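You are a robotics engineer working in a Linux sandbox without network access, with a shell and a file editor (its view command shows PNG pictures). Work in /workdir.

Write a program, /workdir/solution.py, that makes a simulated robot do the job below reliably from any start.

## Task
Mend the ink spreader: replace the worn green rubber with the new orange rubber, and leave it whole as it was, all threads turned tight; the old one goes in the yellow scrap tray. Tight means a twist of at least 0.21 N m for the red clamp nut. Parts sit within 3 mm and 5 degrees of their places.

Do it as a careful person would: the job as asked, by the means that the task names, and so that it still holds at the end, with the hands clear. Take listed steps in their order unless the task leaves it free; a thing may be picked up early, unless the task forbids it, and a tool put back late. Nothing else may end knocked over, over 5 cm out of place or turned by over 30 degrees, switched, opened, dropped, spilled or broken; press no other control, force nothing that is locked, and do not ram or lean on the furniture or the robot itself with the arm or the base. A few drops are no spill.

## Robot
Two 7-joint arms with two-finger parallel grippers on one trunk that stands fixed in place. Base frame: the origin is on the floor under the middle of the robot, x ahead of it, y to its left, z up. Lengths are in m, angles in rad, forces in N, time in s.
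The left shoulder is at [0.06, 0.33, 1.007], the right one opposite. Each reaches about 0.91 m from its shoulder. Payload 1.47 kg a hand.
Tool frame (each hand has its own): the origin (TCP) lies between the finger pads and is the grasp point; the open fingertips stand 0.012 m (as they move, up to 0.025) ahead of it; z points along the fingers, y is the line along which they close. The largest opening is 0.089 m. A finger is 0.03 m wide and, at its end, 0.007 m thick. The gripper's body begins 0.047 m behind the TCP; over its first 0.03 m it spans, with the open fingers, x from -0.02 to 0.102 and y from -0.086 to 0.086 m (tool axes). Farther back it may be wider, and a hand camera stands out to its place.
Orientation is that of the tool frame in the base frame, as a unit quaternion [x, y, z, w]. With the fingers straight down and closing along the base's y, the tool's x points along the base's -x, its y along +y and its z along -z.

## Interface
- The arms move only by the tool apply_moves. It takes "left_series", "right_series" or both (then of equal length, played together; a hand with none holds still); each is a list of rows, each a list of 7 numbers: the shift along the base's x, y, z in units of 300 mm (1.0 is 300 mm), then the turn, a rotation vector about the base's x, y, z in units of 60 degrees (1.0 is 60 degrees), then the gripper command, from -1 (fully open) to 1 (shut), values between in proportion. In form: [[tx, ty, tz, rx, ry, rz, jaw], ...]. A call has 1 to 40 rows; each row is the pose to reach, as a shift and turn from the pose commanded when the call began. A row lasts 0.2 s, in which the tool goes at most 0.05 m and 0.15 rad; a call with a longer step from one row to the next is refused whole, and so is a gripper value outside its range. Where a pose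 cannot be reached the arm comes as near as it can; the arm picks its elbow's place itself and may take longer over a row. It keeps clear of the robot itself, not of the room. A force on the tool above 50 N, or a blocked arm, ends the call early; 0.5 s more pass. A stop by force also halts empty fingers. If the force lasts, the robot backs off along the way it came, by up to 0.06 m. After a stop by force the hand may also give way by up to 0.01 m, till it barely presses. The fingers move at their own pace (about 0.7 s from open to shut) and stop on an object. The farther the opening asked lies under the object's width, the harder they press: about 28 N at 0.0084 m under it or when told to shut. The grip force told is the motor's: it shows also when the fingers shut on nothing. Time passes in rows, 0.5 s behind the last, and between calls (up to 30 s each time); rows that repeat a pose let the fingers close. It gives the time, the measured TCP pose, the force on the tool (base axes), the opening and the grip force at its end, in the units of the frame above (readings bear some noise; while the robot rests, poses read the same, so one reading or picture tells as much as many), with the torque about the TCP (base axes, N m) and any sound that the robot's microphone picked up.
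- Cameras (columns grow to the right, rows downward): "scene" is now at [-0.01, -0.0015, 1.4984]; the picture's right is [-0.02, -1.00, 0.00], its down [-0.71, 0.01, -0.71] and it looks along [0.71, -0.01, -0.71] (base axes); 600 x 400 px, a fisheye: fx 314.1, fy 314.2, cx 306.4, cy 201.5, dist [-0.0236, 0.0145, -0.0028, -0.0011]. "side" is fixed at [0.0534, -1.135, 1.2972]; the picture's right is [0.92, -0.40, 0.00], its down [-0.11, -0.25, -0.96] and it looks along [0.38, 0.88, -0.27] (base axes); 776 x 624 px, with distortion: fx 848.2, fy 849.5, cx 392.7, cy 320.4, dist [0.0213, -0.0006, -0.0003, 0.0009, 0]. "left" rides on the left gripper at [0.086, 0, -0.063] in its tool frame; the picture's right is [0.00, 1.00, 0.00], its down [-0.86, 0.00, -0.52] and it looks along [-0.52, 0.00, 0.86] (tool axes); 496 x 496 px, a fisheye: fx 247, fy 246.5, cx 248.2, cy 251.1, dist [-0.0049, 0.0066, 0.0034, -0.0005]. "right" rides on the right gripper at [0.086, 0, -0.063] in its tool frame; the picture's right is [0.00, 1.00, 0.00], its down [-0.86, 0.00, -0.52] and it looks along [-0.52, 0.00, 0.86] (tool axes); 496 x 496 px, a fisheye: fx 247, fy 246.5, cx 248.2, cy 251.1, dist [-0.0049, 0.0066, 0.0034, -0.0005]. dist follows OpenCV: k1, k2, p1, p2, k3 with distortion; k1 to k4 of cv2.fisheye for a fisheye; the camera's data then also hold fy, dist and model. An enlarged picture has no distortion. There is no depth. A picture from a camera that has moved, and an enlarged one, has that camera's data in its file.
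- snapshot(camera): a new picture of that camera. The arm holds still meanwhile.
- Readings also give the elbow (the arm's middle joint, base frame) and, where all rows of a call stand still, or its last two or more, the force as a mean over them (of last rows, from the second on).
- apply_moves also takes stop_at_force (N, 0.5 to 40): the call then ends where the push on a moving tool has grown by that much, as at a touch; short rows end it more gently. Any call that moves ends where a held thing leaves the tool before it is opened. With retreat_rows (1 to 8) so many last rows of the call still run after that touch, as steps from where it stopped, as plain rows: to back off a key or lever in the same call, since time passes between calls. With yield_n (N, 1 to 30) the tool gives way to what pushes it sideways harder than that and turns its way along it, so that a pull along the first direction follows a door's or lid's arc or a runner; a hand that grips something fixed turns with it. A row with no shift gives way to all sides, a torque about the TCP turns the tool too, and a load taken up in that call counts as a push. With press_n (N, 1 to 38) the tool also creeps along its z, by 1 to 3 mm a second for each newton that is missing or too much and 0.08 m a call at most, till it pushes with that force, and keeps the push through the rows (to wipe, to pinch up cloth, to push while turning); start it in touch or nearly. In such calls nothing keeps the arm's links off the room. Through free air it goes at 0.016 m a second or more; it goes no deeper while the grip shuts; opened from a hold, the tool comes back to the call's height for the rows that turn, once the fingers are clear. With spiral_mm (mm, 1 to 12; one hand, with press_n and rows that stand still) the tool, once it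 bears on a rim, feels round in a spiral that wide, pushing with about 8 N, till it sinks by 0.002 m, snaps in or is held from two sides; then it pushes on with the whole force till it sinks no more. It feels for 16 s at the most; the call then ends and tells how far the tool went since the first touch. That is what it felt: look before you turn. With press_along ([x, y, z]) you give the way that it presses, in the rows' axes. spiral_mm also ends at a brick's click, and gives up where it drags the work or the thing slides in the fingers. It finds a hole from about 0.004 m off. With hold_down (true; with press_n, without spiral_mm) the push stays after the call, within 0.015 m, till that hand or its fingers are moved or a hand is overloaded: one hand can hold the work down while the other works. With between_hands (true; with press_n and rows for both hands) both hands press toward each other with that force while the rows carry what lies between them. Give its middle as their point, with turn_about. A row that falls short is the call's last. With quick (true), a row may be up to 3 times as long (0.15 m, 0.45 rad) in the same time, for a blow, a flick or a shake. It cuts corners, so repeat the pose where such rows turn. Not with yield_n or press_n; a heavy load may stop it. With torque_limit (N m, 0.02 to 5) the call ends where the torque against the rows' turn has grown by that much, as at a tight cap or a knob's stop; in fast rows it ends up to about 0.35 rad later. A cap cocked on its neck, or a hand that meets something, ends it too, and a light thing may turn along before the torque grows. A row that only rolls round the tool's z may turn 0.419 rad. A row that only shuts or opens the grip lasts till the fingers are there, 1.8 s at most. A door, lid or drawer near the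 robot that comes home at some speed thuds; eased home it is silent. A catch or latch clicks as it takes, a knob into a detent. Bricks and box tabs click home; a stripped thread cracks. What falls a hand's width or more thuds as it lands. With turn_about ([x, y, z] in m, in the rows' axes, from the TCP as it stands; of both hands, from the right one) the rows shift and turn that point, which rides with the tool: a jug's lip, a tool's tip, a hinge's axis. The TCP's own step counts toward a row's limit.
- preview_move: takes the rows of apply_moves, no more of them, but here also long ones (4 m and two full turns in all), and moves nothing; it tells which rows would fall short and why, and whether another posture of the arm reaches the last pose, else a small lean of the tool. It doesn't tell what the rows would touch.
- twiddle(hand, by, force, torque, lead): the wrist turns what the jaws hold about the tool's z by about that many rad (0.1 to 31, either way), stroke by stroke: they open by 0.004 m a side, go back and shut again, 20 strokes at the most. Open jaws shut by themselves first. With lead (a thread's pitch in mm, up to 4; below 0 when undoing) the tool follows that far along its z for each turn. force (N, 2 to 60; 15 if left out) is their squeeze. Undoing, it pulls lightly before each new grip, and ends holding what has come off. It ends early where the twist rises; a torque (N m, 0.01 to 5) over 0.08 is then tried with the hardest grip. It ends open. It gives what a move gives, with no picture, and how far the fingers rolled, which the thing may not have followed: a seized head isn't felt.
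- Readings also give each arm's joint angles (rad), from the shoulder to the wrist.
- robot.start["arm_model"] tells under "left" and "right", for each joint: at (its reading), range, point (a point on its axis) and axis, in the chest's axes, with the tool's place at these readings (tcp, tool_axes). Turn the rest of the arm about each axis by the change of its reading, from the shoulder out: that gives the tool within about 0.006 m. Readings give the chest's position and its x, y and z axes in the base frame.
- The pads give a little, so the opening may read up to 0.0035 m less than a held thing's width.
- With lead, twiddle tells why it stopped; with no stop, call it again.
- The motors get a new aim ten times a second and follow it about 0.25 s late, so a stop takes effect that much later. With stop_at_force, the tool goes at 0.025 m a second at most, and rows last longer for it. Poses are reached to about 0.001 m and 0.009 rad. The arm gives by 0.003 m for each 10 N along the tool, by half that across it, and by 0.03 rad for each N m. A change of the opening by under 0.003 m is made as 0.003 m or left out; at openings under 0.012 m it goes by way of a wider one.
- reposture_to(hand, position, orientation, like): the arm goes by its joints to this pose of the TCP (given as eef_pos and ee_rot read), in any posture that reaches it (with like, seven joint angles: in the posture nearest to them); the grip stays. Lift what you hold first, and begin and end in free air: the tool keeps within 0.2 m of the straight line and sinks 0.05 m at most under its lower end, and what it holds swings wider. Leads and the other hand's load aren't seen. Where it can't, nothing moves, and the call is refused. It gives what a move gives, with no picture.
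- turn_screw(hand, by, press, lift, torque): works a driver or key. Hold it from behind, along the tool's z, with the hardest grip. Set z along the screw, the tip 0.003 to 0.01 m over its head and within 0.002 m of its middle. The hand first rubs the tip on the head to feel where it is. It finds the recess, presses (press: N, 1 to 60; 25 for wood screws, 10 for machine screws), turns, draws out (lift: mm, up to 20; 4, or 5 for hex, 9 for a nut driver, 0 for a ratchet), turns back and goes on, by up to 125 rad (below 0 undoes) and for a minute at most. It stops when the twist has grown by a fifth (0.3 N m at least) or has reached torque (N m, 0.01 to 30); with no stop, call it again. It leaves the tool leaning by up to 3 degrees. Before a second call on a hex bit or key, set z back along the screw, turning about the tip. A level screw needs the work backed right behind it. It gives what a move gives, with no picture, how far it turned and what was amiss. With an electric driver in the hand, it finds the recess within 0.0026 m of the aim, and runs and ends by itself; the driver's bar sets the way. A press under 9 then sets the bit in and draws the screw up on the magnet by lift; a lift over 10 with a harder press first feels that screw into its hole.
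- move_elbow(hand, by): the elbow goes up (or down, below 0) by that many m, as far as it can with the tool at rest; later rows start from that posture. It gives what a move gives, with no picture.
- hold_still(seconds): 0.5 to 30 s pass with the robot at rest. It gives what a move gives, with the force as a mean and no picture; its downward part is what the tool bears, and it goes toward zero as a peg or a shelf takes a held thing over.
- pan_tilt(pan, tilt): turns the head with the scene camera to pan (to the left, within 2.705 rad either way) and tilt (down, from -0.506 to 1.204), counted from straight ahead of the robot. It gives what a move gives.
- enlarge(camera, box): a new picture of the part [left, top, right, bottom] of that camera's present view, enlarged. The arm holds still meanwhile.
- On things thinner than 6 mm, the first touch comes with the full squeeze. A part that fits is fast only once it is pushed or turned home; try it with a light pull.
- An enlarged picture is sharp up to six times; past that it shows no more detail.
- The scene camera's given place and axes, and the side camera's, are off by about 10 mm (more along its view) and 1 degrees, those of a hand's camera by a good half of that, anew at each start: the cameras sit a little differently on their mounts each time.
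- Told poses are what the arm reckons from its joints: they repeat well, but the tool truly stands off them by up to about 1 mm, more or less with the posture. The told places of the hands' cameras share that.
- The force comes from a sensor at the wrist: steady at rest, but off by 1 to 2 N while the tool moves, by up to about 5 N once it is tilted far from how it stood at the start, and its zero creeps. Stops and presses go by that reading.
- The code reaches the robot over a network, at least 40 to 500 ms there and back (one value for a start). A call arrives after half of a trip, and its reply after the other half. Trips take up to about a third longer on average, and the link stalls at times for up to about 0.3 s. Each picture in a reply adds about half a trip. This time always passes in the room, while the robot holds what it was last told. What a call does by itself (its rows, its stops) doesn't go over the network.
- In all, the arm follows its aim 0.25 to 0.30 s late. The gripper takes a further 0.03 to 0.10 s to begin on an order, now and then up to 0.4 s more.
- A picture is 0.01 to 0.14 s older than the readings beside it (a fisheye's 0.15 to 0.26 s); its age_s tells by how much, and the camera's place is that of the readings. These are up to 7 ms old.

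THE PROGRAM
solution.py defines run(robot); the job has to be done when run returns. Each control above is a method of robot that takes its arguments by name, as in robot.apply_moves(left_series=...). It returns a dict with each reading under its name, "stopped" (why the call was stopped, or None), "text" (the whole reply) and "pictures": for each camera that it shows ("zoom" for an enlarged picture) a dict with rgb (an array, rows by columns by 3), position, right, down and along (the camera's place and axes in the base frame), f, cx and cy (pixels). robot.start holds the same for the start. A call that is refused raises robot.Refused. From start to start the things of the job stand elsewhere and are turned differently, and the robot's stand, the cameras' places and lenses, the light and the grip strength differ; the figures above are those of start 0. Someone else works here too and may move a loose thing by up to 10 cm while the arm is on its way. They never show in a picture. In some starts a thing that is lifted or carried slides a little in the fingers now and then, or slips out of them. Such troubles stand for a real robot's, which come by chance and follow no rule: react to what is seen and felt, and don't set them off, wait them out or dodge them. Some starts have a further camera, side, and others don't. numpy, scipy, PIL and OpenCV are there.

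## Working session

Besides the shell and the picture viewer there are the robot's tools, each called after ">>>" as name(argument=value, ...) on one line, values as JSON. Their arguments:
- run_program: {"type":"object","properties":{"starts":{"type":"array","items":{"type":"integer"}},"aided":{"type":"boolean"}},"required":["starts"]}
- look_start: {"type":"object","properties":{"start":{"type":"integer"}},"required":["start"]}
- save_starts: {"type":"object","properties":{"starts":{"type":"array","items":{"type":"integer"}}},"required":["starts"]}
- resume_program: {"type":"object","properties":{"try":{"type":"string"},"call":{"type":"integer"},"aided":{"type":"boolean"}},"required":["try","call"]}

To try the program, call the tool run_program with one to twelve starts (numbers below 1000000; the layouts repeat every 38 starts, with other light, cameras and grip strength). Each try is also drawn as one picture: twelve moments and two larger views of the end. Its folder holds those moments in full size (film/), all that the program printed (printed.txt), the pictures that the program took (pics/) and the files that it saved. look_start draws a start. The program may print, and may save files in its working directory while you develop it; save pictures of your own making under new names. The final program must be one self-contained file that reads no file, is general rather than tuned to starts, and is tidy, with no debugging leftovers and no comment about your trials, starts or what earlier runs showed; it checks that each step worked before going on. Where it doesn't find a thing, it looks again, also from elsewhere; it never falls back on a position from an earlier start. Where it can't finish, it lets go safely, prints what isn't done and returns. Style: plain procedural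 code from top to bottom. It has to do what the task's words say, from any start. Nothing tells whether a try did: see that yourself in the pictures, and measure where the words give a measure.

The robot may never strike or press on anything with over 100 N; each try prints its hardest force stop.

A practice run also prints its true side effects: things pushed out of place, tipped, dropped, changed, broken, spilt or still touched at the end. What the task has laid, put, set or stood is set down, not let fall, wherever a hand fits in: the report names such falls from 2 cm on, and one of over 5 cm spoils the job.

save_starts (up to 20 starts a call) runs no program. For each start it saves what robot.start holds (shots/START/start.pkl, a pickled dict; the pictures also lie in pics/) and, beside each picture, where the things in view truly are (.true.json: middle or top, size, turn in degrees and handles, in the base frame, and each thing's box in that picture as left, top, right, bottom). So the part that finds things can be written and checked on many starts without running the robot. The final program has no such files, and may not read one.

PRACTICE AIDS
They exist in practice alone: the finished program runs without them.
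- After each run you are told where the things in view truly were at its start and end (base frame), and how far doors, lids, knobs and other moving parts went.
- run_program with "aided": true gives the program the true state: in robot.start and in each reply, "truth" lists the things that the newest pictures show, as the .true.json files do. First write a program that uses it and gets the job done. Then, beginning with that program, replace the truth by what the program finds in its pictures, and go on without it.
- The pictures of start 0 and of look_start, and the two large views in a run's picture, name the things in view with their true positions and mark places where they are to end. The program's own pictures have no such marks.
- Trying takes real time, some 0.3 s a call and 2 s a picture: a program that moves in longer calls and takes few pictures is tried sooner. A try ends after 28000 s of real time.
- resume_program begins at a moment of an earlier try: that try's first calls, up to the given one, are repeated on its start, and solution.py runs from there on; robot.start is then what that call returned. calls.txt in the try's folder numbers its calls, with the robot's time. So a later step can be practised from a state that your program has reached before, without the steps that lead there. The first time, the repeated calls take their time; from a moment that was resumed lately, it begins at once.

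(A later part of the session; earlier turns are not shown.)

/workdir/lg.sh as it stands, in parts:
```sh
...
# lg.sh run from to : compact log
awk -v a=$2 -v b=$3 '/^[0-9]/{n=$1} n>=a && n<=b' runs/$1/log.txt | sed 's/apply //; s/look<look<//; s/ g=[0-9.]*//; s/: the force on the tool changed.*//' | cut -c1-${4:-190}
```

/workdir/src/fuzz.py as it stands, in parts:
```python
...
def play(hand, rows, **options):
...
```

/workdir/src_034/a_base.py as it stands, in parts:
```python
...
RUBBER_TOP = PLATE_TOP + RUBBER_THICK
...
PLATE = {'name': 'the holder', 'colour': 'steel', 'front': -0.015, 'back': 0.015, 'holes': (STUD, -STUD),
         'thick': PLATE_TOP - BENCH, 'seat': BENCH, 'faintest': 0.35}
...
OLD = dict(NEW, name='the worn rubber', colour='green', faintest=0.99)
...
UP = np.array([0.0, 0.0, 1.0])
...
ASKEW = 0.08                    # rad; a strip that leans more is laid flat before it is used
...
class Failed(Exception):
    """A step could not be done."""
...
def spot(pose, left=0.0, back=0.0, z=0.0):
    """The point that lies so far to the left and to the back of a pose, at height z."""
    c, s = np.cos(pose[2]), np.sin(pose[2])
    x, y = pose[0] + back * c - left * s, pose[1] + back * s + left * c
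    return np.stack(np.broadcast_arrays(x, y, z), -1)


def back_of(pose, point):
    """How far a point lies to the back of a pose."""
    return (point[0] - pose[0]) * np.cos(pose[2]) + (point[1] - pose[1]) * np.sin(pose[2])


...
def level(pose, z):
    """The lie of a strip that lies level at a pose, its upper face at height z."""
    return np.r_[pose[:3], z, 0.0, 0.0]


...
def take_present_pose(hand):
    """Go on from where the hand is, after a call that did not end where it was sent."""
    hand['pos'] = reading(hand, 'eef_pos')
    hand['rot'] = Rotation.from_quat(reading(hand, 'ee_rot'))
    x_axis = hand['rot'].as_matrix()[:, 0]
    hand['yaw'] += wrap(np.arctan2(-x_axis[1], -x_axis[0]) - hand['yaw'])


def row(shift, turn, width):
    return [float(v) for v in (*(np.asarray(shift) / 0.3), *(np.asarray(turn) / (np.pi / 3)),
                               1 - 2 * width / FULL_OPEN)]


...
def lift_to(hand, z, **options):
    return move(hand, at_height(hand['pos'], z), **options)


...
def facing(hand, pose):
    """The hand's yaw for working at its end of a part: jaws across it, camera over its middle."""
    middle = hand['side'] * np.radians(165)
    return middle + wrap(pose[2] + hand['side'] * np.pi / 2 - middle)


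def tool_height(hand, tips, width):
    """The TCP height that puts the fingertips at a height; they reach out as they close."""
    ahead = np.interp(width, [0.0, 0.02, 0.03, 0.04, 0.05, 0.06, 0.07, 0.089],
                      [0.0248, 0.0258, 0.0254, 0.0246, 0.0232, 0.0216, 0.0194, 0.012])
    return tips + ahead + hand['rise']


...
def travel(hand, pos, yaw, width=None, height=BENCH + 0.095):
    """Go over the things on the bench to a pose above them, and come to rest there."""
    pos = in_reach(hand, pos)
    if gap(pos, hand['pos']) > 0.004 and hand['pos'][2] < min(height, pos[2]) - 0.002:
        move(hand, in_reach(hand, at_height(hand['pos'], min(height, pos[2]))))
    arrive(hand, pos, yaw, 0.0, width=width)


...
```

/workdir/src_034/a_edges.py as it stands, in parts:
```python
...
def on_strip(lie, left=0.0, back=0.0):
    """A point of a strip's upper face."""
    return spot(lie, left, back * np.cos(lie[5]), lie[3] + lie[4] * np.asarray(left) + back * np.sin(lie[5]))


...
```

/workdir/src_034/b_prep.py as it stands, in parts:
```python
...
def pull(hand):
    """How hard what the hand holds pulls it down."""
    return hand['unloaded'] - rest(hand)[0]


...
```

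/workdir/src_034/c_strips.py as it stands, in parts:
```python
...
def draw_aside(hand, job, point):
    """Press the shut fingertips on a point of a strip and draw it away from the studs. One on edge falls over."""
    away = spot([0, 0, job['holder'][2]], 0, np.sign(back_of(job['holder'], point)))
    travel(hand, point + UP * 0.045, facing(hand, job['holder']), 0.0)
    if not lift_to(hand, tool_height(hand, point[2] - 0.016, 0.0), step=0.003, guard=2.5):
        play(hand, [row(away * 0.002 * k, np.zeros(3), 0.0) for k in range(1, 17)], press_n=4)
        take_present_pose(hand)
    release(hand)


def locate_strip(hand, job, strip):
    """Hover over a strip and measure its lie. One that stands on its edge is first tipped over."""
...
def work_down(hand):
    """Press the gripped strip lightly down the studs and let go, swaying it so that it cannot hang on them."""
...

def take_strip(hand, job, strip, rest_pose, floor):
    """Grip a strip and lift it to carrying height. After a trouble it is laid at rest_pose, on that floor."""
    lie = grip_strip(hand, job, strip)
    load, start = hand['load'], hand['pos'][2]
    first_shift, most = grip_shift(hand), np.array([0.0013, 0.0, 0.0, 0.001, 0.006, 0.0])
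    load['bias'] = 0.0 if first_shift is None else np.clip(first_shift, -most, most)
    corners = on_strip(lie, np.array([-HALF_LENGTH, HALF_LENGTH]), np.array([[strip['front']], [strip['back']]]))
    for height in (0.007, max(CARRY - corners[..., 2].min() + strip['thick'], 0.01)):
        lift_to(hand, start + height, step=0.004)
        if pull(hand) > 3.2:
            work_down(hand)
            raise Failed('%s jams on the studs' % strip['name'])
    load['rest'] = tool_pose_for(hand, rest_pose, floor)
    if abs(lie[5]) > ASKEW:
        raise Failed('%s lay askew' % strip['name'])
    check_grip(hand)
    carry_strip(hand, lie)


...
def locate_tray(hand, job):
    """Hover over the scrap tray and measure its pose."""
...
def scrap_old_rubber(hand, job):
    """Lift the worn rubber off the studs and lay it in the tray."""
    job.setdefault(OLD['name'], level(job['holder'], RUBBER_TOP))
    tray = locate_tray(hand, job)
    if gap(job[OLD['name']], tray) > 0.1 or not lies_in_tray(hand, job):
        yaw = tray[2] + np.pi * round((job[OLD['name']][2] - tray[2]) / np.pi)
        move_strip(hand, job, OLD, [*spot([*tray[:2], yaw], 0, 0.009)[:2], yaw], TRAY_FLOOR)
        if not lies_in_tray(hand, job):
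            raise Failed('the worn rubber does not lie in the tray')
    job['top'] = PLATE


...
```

View /workdir/viz/r831.png

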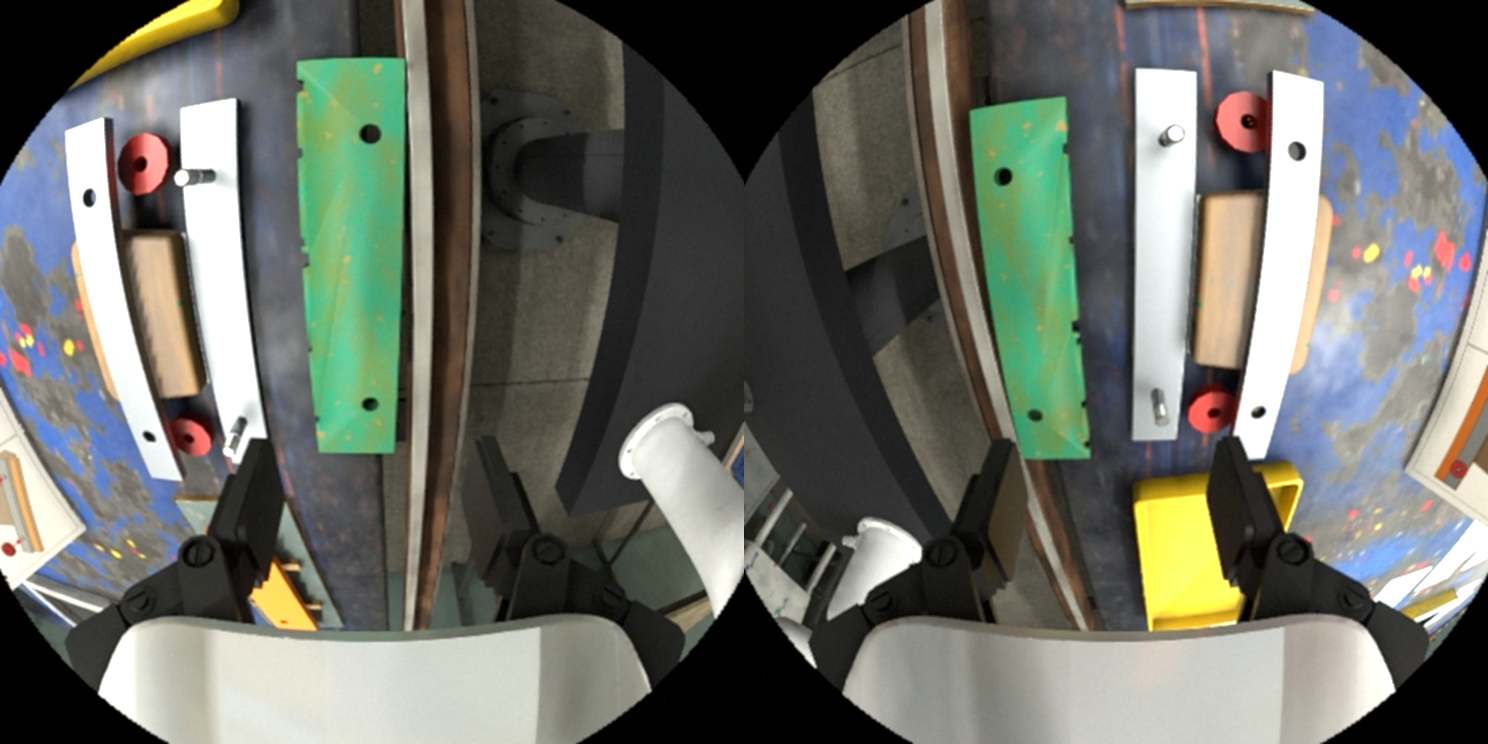

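```bash
cd /workdir && cat sub.py && grep -n "def on_strip" -A10 src/a_edges.py && python3 - <<'EOF'
import re
p='src/c_strips.py'; s=open(p).read()
def rep(a,b):
    global s
    assert s.count(a)==1,(s.count(a),a)
    s=s.replace(a,b)
rep('''    """Press the shut fingertips on a point of a strip and draw it away from the studs. One on edge falls over."""
    away = spot([0, 0, job['holder'][2]], 0, np.sign(back_of(job['holder'], point)))
    travel(hand, point + UP * 0.045, facing(hand, job['holder']), 0.0)
    if not lift_to(hand, tool_height(hand, point[2] - 0.016, 0.0), step=0.003, guard=2.5):
        play(hand, [row(away * 0.002 * k, np.zeros(3), 0.0) for k in range(1, 17)], press_n=4)
''','''    """Press the shut fingertips on a point of a strip and draw it away from the studs. One on edge falls over.

    One that lies far in front of the studs is drawn back a little instead, away from the rail at the bench's edge.
    """
    back = back_of(job['holder'], point)
    way = spot([0, 0, job['holder'][2]], 0, 0.016 if back < -0.06 else np.copysign(0.032, back))
    travel(hand, point + UP * 0.045, facing(hand, job['holder']), 0.0)
    if not lift_to(hand, tool_height(hand, point[2] - 0.016, 0.0), step=0.003, guard=2.5):
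        play(hand, [row(way * k / 16, np.zeros(3), 0.0) for k in range(1, 17)], press_n=4)
''')
rep('''def take_strip(hand, job, strip, rest_pose, floor):''','''def roll_level(hand, lie):
    """Roll the gripped strip about the line through its holes until it leans neither to the front nor back."""
    turn, axis = spot([0, 0, lie[2]], np.clip(lie[5], -0.25, 0.25)), on_strip(lie) - hand['pos']
    play(hand, [row(np.zeros(3), turn * k / 8, 0.0) for k in range(1, 9)], turn_about=axis.tolist())
    take_present_pose(hand)


def take_strip(hand, job, strip, rest_pose, floor):''')
rep('''        if pull(hand) > 3.2:
            work_down(hand)
''','''        if pull(hand) > 3.2:
            if abs(lie[5]) > ASKEW:
                lift_to(hand, start, step=0.004, guard=8)
                roll_level(hand, lie)
            work_down(hand)
''')
rep('''    job.setdefault(OLD['name'], level(job['holder'], RUBBER_TOP))
    tray = locate_tray(hand, job)
''','''    job.setdefault(OLD['name'], level(job['holder'], RUBBER_TOP))
    job['top'] = PLATE
    tray = locate_tray(hand, job)
''')
rep('''            raise Failed('the worn rubber does not lie in the tray')
    job['top'] = PLATE
''','''            raise Failed('the worn rubber does not lie in the tray')
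''')
open(p,'w').write(s)
EOF
cat src/x7.py; grep -n "^24[0-6] " runs/035_start825/calls.txt; grep -n "^22[0-6] " runs/035_start831/calls.txt
```

```text
def sub(p, pairs):
    s=open(p).read()
    for a,b in pairs:
        assert s.count(a)==1,(p,a,s.count(a))
        s=s.replace(a,b)
    open(p,'w').write(s)
def between(p, a, b, new):
    s=open(p).read(); i=s.index(a); j=s.index(b,i) if b else len(s)
    open(p,'w').write(s[:i]+new+s[j:])
44:def on_strip(lie, left=0.0, back=0.0):
45-    """A point of a strip's upper face."""
46-    return spot(lie, left, back * np.cos(lie[5]), lie[3] + lie[4] * np.asarray(left) + back * np.sin(lie[5]))
47-
48-
49-def in_picture(view, points):
50-    pixels = project(view, points)
51-    size = np.array(view['rgb'].shape[1::-1])
52-    return ((pixels > 3) & (pixels < size - 4)).all(-1) & (colours(view, points[None])[0].max(-1) > 8)
53-
54-

def extra(left, right, job):
    for h in (left, right):
        h['reply'] = h['robot'].start; h['load'] = None
    take_present_pose(left); left['pitch'] = 0.0
    right['yaw'] = -np.pi / 2; take_present_pose(right); right['pitch'] = 0.0
    job[OLD['name']] = level([*(right['pos'][:2] - spot([0, 0, job['holder'][2]], -GRIP, -0.009)[:2]), job['holder'][2]], RUBBER_TOP)
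    release(right)
_put_strip_on = put_strip_on
class SystemExit_(Exception): pass
def put_strip_on(hand, job, strip): raise SystemExit_()
_attempt = attempt
def attempt(*a):
    try: return _attempt(*a)
    except SystemExit_: return False
240:240 424.5 s apply_moves
241:241 425.9 s apply_moves
242:242 426.9 s apply_moves
243:243 427.8 s apply_moves
244:244 430.7 s apply_moves
245:245 433.1 s apply_moves
246:246 433.2 s snapshot
220:220 393.9 s apply_moves
221:221 398.8 s apply_moves
222:222 399.7 s apply_moves
223:223 401.2 s apply_moves
224:224 401.4 s snapshot
225:225 412.0 s apply_moves
226:226 414.3 s apply_moves
```

```bash
cd /workdir && ./build.py dev 035_start825 9 src/x7.py
```

```text
unused: ['_put_strip_on']
1600 solution.py
```

>>> resume_program(try="035_start825", call=241, aided=true)

```text
start 825: the program ran to its end; ended at 587 s after 57 calls; force stops 0; side effects: none; picture: runs/036_start825/film.png
truly, at the start (base frame, m): spreader holder middle [0.671, 0.004, 0.868], turned -88.0 degrees; new orange rubber middle [0.655, 0.272, 0.87], turned -94.0 degrees; clamp bar middle [0.634, 0.003, 0.871], turned -88.0 degrees; red clamp nut middle [0.632, 0.075, 0.881], turned -88.0 degrees; red clamp nut middle [0.636, -0.069, 0.881], turned -88.0 degrees; worn green rubber middle [0.625, 0.003, 0.862], turned -88.0 degrees; scrap top [0.667, -0.285, 0.854], turned -90.0 degrees; rubber stock board middle [0.655, 0.272, 0.858], turned -94.0 degrees
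truly, at the end (base frame, m): spreader holder middle [0.658, 0.006, 0.868], turned -88.0 degrees; new orange rubber middle [0.655, 0.272, 0.87], turned -94.0 degrees; clamp bar middle [0.682, 0.006, 0.876], turned -88.0 degrees; red clamp nut middle [0.686, 0.09, 0.856], turned 166.0 degrees; red clamp nut middle [0.689, -0.079, 0.856], turned -53.0 degrees; worn green rubber middle [0.667, -0.286, 0.858], turned -91.0 degrees; scrap top [0.667, -0.285, 0.854], turned -90.0 degrees; rubber stock board middle [0.655, 0.272, 0.858], turned -94.0 degrees; yellow scrap tray middle [0.667, -0.285, 0.862], turned -90.0 degrees; first near wing screw middle [0.488, -0.646, 0.875], turned to 0.0 degrees (shut 0.0, open 180.0); first near register stop middle [0.492, -0.646, 0.843], slid to 0.0 (shut -0.04, open 0.04); front panel of the first station middle [0.727, -0.632, 0.85], its own corners [[0.688, -0.475, 0.85], [0.684, -0.775, 0.85], [0.79, -0.799, 0.85], [0.802, -0.481, 0.85]], 100% lying open
truly, parts that move: first near wing screw turns from 0 (shut) to 180 (open) degrees: 0 at the start, 0 to 0 on the way, 0 at the end; first near register stop slides from -40 (shut) to 40 (open) mm: 0 at the start, 0 to 0 on the way, 0 at the end
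Trouble: the worn rubber jams on the studs.
Not done: put the new rubber on; put the clamp bar on; put the left nut on; put the right nut on; tighten the nuts; slide the spreader back; see that the spreader is whole.
```

```bash
cd /workdir && grep -v "rest<\|release" runs/036_start825/log.txt | sed 's/ q=\[.*\]//; s/ g=[0-9.]*//' | cut -c1-170 | sed -n 12,50p; ./build.py dev 035_start831 9 src/x7.py
```

```text
## see the worn rubber 0.6212 [0.6255 0.0057 0.0522 0.8686 0.1398 0.1595] [0.3611 0.8889 1.     0.1667 0.4583 0.25  ]
## see the worn rubber 0.6203 [0.6253 0.0063 0.0522 0.8677 0.131  0.1623] [0.4028 0.8194 1.     0.1389 0.5    0.2083]
## see the worn rubber 0.5712 [ 0.6278 -0.015   0.0328  0.859  -0.0302  0.    ] [0.375  0.9861 0.3056 0.4444 0.4167 0.3333]
## see the worn rubber 0.6541 [0.6236 0.0051 0.0357 0.8841 0.0015 0.2045] [0.8056 0.8889 1.     0.5278 0.5417 0.375 ]
## see the worn rubber 0.6540 [0.6237 0.0051 0.0358 0.8841 0.002  0.2009] [0.7917 0.9167 1.     0.4722 0.5833 0.3333]
## band 48 False True
## on edge 0.6385 [ 0.6326 -0.0017  0.0371  0.903   0.0006  0.    ] [0.2917 0.9028 1.     0.9722]
10 apply arrive<travel<survey r t=457.5 p=[0.5397, -0.1805, 1.0999] yaw=-8.6 pit=0.3 F=[0.1, 0.8, -0.4] T=[-0.12, 0.03, -0.01] w=0.0884
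11 snaps look<look<survey pic3
## see the worn rubber 0.6323 [ 0.6153  0.0005  0.0066  0.8969 -0.0505  0.2214] [0.7778 0.5972 0.6389 0.7222 0.4167 0.7083]
## see the worn rubber 0.6238 [ 0.6163  0.0013  0.0096  0.8954 -0.0426  0.2415] [0.7361 0.625  0.75   0.8889 0.5    0.75  ]
## see the worn rubber 0.6263 [ 0.618   0.0011 -0.0238  0.8897 -0.1286  0.7105] [0.8056 0.7222 0.25   0.9167 0.5833 0.75  ]
## see the worn rubber 0.6122 [0.6187 0.004  0.039  0.8907 0.0028 0.3254] [0.7361 0.5694 0.7778 0.9722 0.4583 0.75  ]
## see the worn rubber 0.6530 [ 0.6165  0.0015  0.0165  0.8944 -0.0411  0.2294] [0.8056 0.6111 0.7778 0.8333 0.3333 0.75  ]
12 apply arrive<travel<locate_strip r t=484.8 p=[0.6202, -0.0358, 0.9961] yaw=-88.1 pit=0.2 F=[0.2, 0.7, -0.6] T=[-0.1, 0.04, 0.0] w=0.0655
13 snaps look<look<locate_strip pic4
## see the worn rubber 0.6343 [ 0.6232  0.0031  0.0362  0.8913 -0.0126  0.2712] [0.8472 0.9861 0.9722 0.5556 0.5417 0.2083]
## see the worn rubber 0.6376 [ 0.6232  0.003   0.0361  0.8915 -0.0113  0.2733] [0.8333 0.9861 1.     0.5833 0.5417 0.25  ]
## see the worn rubber 0.5715 [ 0.6271 -0.0229  0.0618  0.8609  0.2421  0.1181] [0.4861 0.625  0.3333 0.2778 0.5417 0.375 ]
## see the worn rubber 0.6684 [ 0.6235  0.0049  0.037   0.8833 -0.0012  0.1995] [0.8194 0.9583 1.     0.6111 0.5417 0.3333]
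## see the worn rubber 0.6629 [0.6235 0.0048 0.0366 0.8834 0.0003 0.2039] [0.8333 0.9444 1.     0.5556 0.5417 0.4167]
14 apply arrive<travel<take_hold r t=502.5 p=[0.6174, -0.0634, 0.9241] yaw=-87.9 pit=0.3 F=[0.2, 0.8, -0.6] T=[-0.13, 0.03, -0.01] w=0.0615
16 apply take_hold<grip_strip<take_strip r t=505.7 p=[0.6173, -0.063, 0.8933] yaw=-88.1 pit=0.3 F=[0.2, 0.8, -0.5] T=[-0.12, 0.03, -0.01] w=0.0615
17 apply set_jaws<take_hold<grip_strip r t=507.4 p=[0.6174, -0.0629, 0.8936] yaw=-88.1 pit=0.3 F=[0.3, 0.9, -0.5] T=[-0.07, 0.05, 0.0] w=0.0473
18 snaps look<look<grip_shift pic5
      truth: holder [0.661, 0.006, 0.868] -89/0; bar [0.684, 0.006, 0.876] -88/0; old [0.616, 0.005, 0.879] -89/11
## grip [-4.145   1.5329 -5.0644 -2.8051  1.8632  0.0508] [0.5417 0.5139    nan 0.3056    nan 0.25  ]
19 apply take_strip<move_strip<scrap_old_rubber r t=508.8 p=[0.6171, -0.0642, 0.898] yaw=-88.1 pit=-0.4 F=[0.3, 0.5, -6.1] T=[-0.44, 0.26, -0.01] w=0.0473
21 apply take_strip<move_strip<scrap_old_rubber r t=511.1 p=[0.6175, -0.0635, 0.8945] yaw=-88.1 pit=0.3 F=[-0.9, -0.3, -0.8] T=[-0.06, 0.07, 0.01] w=0.0473
22 apply roll_level<take_strip<move_strip r t=513.5 p=[0.6195, -0.0637, 0.895] yaw=-88.0 pit=0.2 F=[0.7, 0.5, -2.2] T=[-0.15, 0.15, 0.01] w=0.0473
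23 apply work_down<take_strip<move_strip r t=521.4 p=[0.6168, -0.0627, 0.8859] yaw=-88.0 pit=0.0 F=[-2.4, 0.4, 6.0] T=[-0.22, 0.03, 0.01] w=0.0473
## PRINT Trouble: the worn rubber jams on the studs.
28 apply travel<stand_by r t=527.8 p=[0.6172, -0.0637, 0.9458] yaw=-88.1 pit=0.0 F=[0.1, 0.7, -0.5] T=[-0.11, 0.02, -0.01] w=0.0792
29 apply arrive<travel<stand_by r t=530.8 p=[0.4402, -0.3695, 1.0301] yaw=179.8 pit=0.2 F=[0.0, 0.8, -0.6] T=[-0.11, 0.01, 0.0] w=0.0792
30 apply arrive<travel<locate_tray r t=533.1 p=[0.6665, -0.3259, 1.0404] yaw=-90.0 pit=0.0 F=[0.2, 0.8, -0.6] T=[-0.12, 0.04, 0.0] w=0.0651
31 snaps look<look<locate_tray pic6
      truth: holder [0.658, 0.006, 0.868] -88/0; bar [0.681, 0.006, 0.876] -88/0; old [0.613, 0.005, 0.862] -88/0
## tray [ 0.666 -0.286 -0.   ] 0.8188
32 apply arrive<travel<locate_strip r t=536.6 p=[0.6248, -0.0349, 0.9885] yaw=-88.1 pit=0.1 F=[0.1, 0.6, -0.5] T=[-0.09, 0.03, -0.01] w=0.0651
unused: ['_put_strip_on']
1600 solution.py
```

>>> resume_program(try="035_start831", call=211, aided=true)

```text
start 831: the program ran to its end; ended at 613 s after 143 calls; force stops 0; side effects: none; picture: runs/037_start831/film.png
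truly, at the start (base frame, m): spreader holder middle [0.527, 0.096, 0.868], turned -95.0 degrees; new orange rubber middle [0.547, 0.376, 0.87], turned -86.0 degrees; clamp bar middle [0.491, 0.099, 0.871], turned -95.0 degrees; red clamp nut middle [0.497, 0.171, 0.881], turned -95.0 degrees; red clamp nut middle [0.485, 0.028, 0.881], turned -95.0 degrees; worn green rubber middle [0.482, 0.1, 0.862], turned -95.0 degrees; scrap top [0.558, -0.195, 0.854], turned -88.0 degrees; yellow scrap tray middle [0.558, -0.195, 0.862], turned -88.0 degrees; rubber stock board middle [0.547, 0.376, 0.858], turned -86.0 degrees
truly, at the end (base frame, m): spreader holder middle [0.55, 0.093, 0.868], turned -94.0 degrees; new orange rubber middle [0.547, 0.376, 0.87], turned -86.0 degrees; clamp bar middle [0.571, 0.091, 0.876], turned -94.0 degrees; red clamp nut middle [0.559, 0.177, 0.856], turned 152.0 degrees; red clamp nut middle [0.543, 0.009, 0.856], turned -78.0 degrees; worn green rubber middle [0.556, -0.197, 0.858], turned -88.0 degrees; scrap top [0.558, -0.195, 0.854], turned -88.0 degrees; rubber stock board middle [0.547, 0.376, 0.858], turned -86.0 degrees; first near wing screw middle [0.388, -0.546, 0.875], turned to 0.0 degrees (shut 0.0, open 180.0); first near register stop middle [0.392, -0.546, 0.843], slid to 0.0 (shut -0.04, open 0.04); yellow scrap tray middle [0.558, -0.195, 0.862], turned -88.0 degrees; front panel of the first station middle [0.627, -0.532, 0.85], its own corners [[0.588, -0.375, 0.85], [0.584, -0.675, 0.85], [0.69, -0.699, 0.85], [0.702, -0.381, 0.85]], 100% lying open; middle panel of the first station middle [0.789, -0.547, 0.85], its own corners [[0.75, -0.392, 0.85], [0.747, -0.69, 0.85], [0.851, -0.71, 0.85], [0.864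, -0.4, 0.85]], 100% lying open
truly, parts that move: first near wing screw turns from 0 (shut) to 180 (open) degrees: 0 at the start, 0 to 0 on the way, 0 at the end; first near register stop slides from -40 (shut) to 40 (open) mm: 0 at the start, 0 to 0 on the way, 0 at the end
Trouble: the fingers did not get round the worn rubber.
Trouble: the fingers did not get round the worn rubber.
Not done: put the new rubber on; put the clamp bar on; put the left nut on; put the right nut on; tighten the nuts; slide the spreader back; see that the spreader is whole.
```

```bash
cd /workdir && ./build.py final && awk 'length>120' solution.py | wc -l && diff solution_034.py solution.py; cp solution.py solution_038.py; rm -rf src_038; cp -r src src_038
```

```text
unused: ['run']
1487 solution.py
0
859,860c859,864
<     """Press the shut fingertips on a point of a strip and draw it away from the studs. One on edge falls over."""
<     away = spot([0, 0, job['holder'][2]], 0, np.sign(back_of(job['holder'], point)))
---
>     """Press the shut fingertips on a point of a strip and draw it away from the studs. One on edge falls over.
> 
>     One that lies far in front of the studs is drawn back a little instead, away from the rail at the bench's edge.
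>     """
>     back = back_of(job['holder'], point)
>     way = spot([0, 0, job['holder'][2]], 0, 0.016 if back < -0.06 else np.copysign(0.032, back))
863c867
<         play(hand, [row(away * 0.002 * k, np.zeros(3), 0.0) for k in range(1, 17)], press_n=4)
---
>         play(hand, [row(way * k / 16, np.zeros(3), 0.0) for k in range(1, 17)], press_n=4)
984a989,995
> def roll_level(hand, lie):
>     """Roll the gripped strip about the line through its holes until it leans neither to the front nor back."""
>     turn, axis = spot([0, 0, lie[2]], np.clip(lie[5], -0.25, 0.25)), on_strip(lie) - hand['pos']
>     play(hand, [row(np.zeros(3), turn * k / 8, 0.0) for k in range(1, 9)], turn_about=axis.tolist())
>     take_present_pose(hand)
> 
> 
994a1006,1008
>             if abs(lie[5]) > ASKEW:
>                 lift_to(hand, start, step=0.004, guard=8)
>                 roll_level(hand, lie)
1131a1146
>     job['top'] = PLATE
1138d1152
<     job['top'] = PLATE
```

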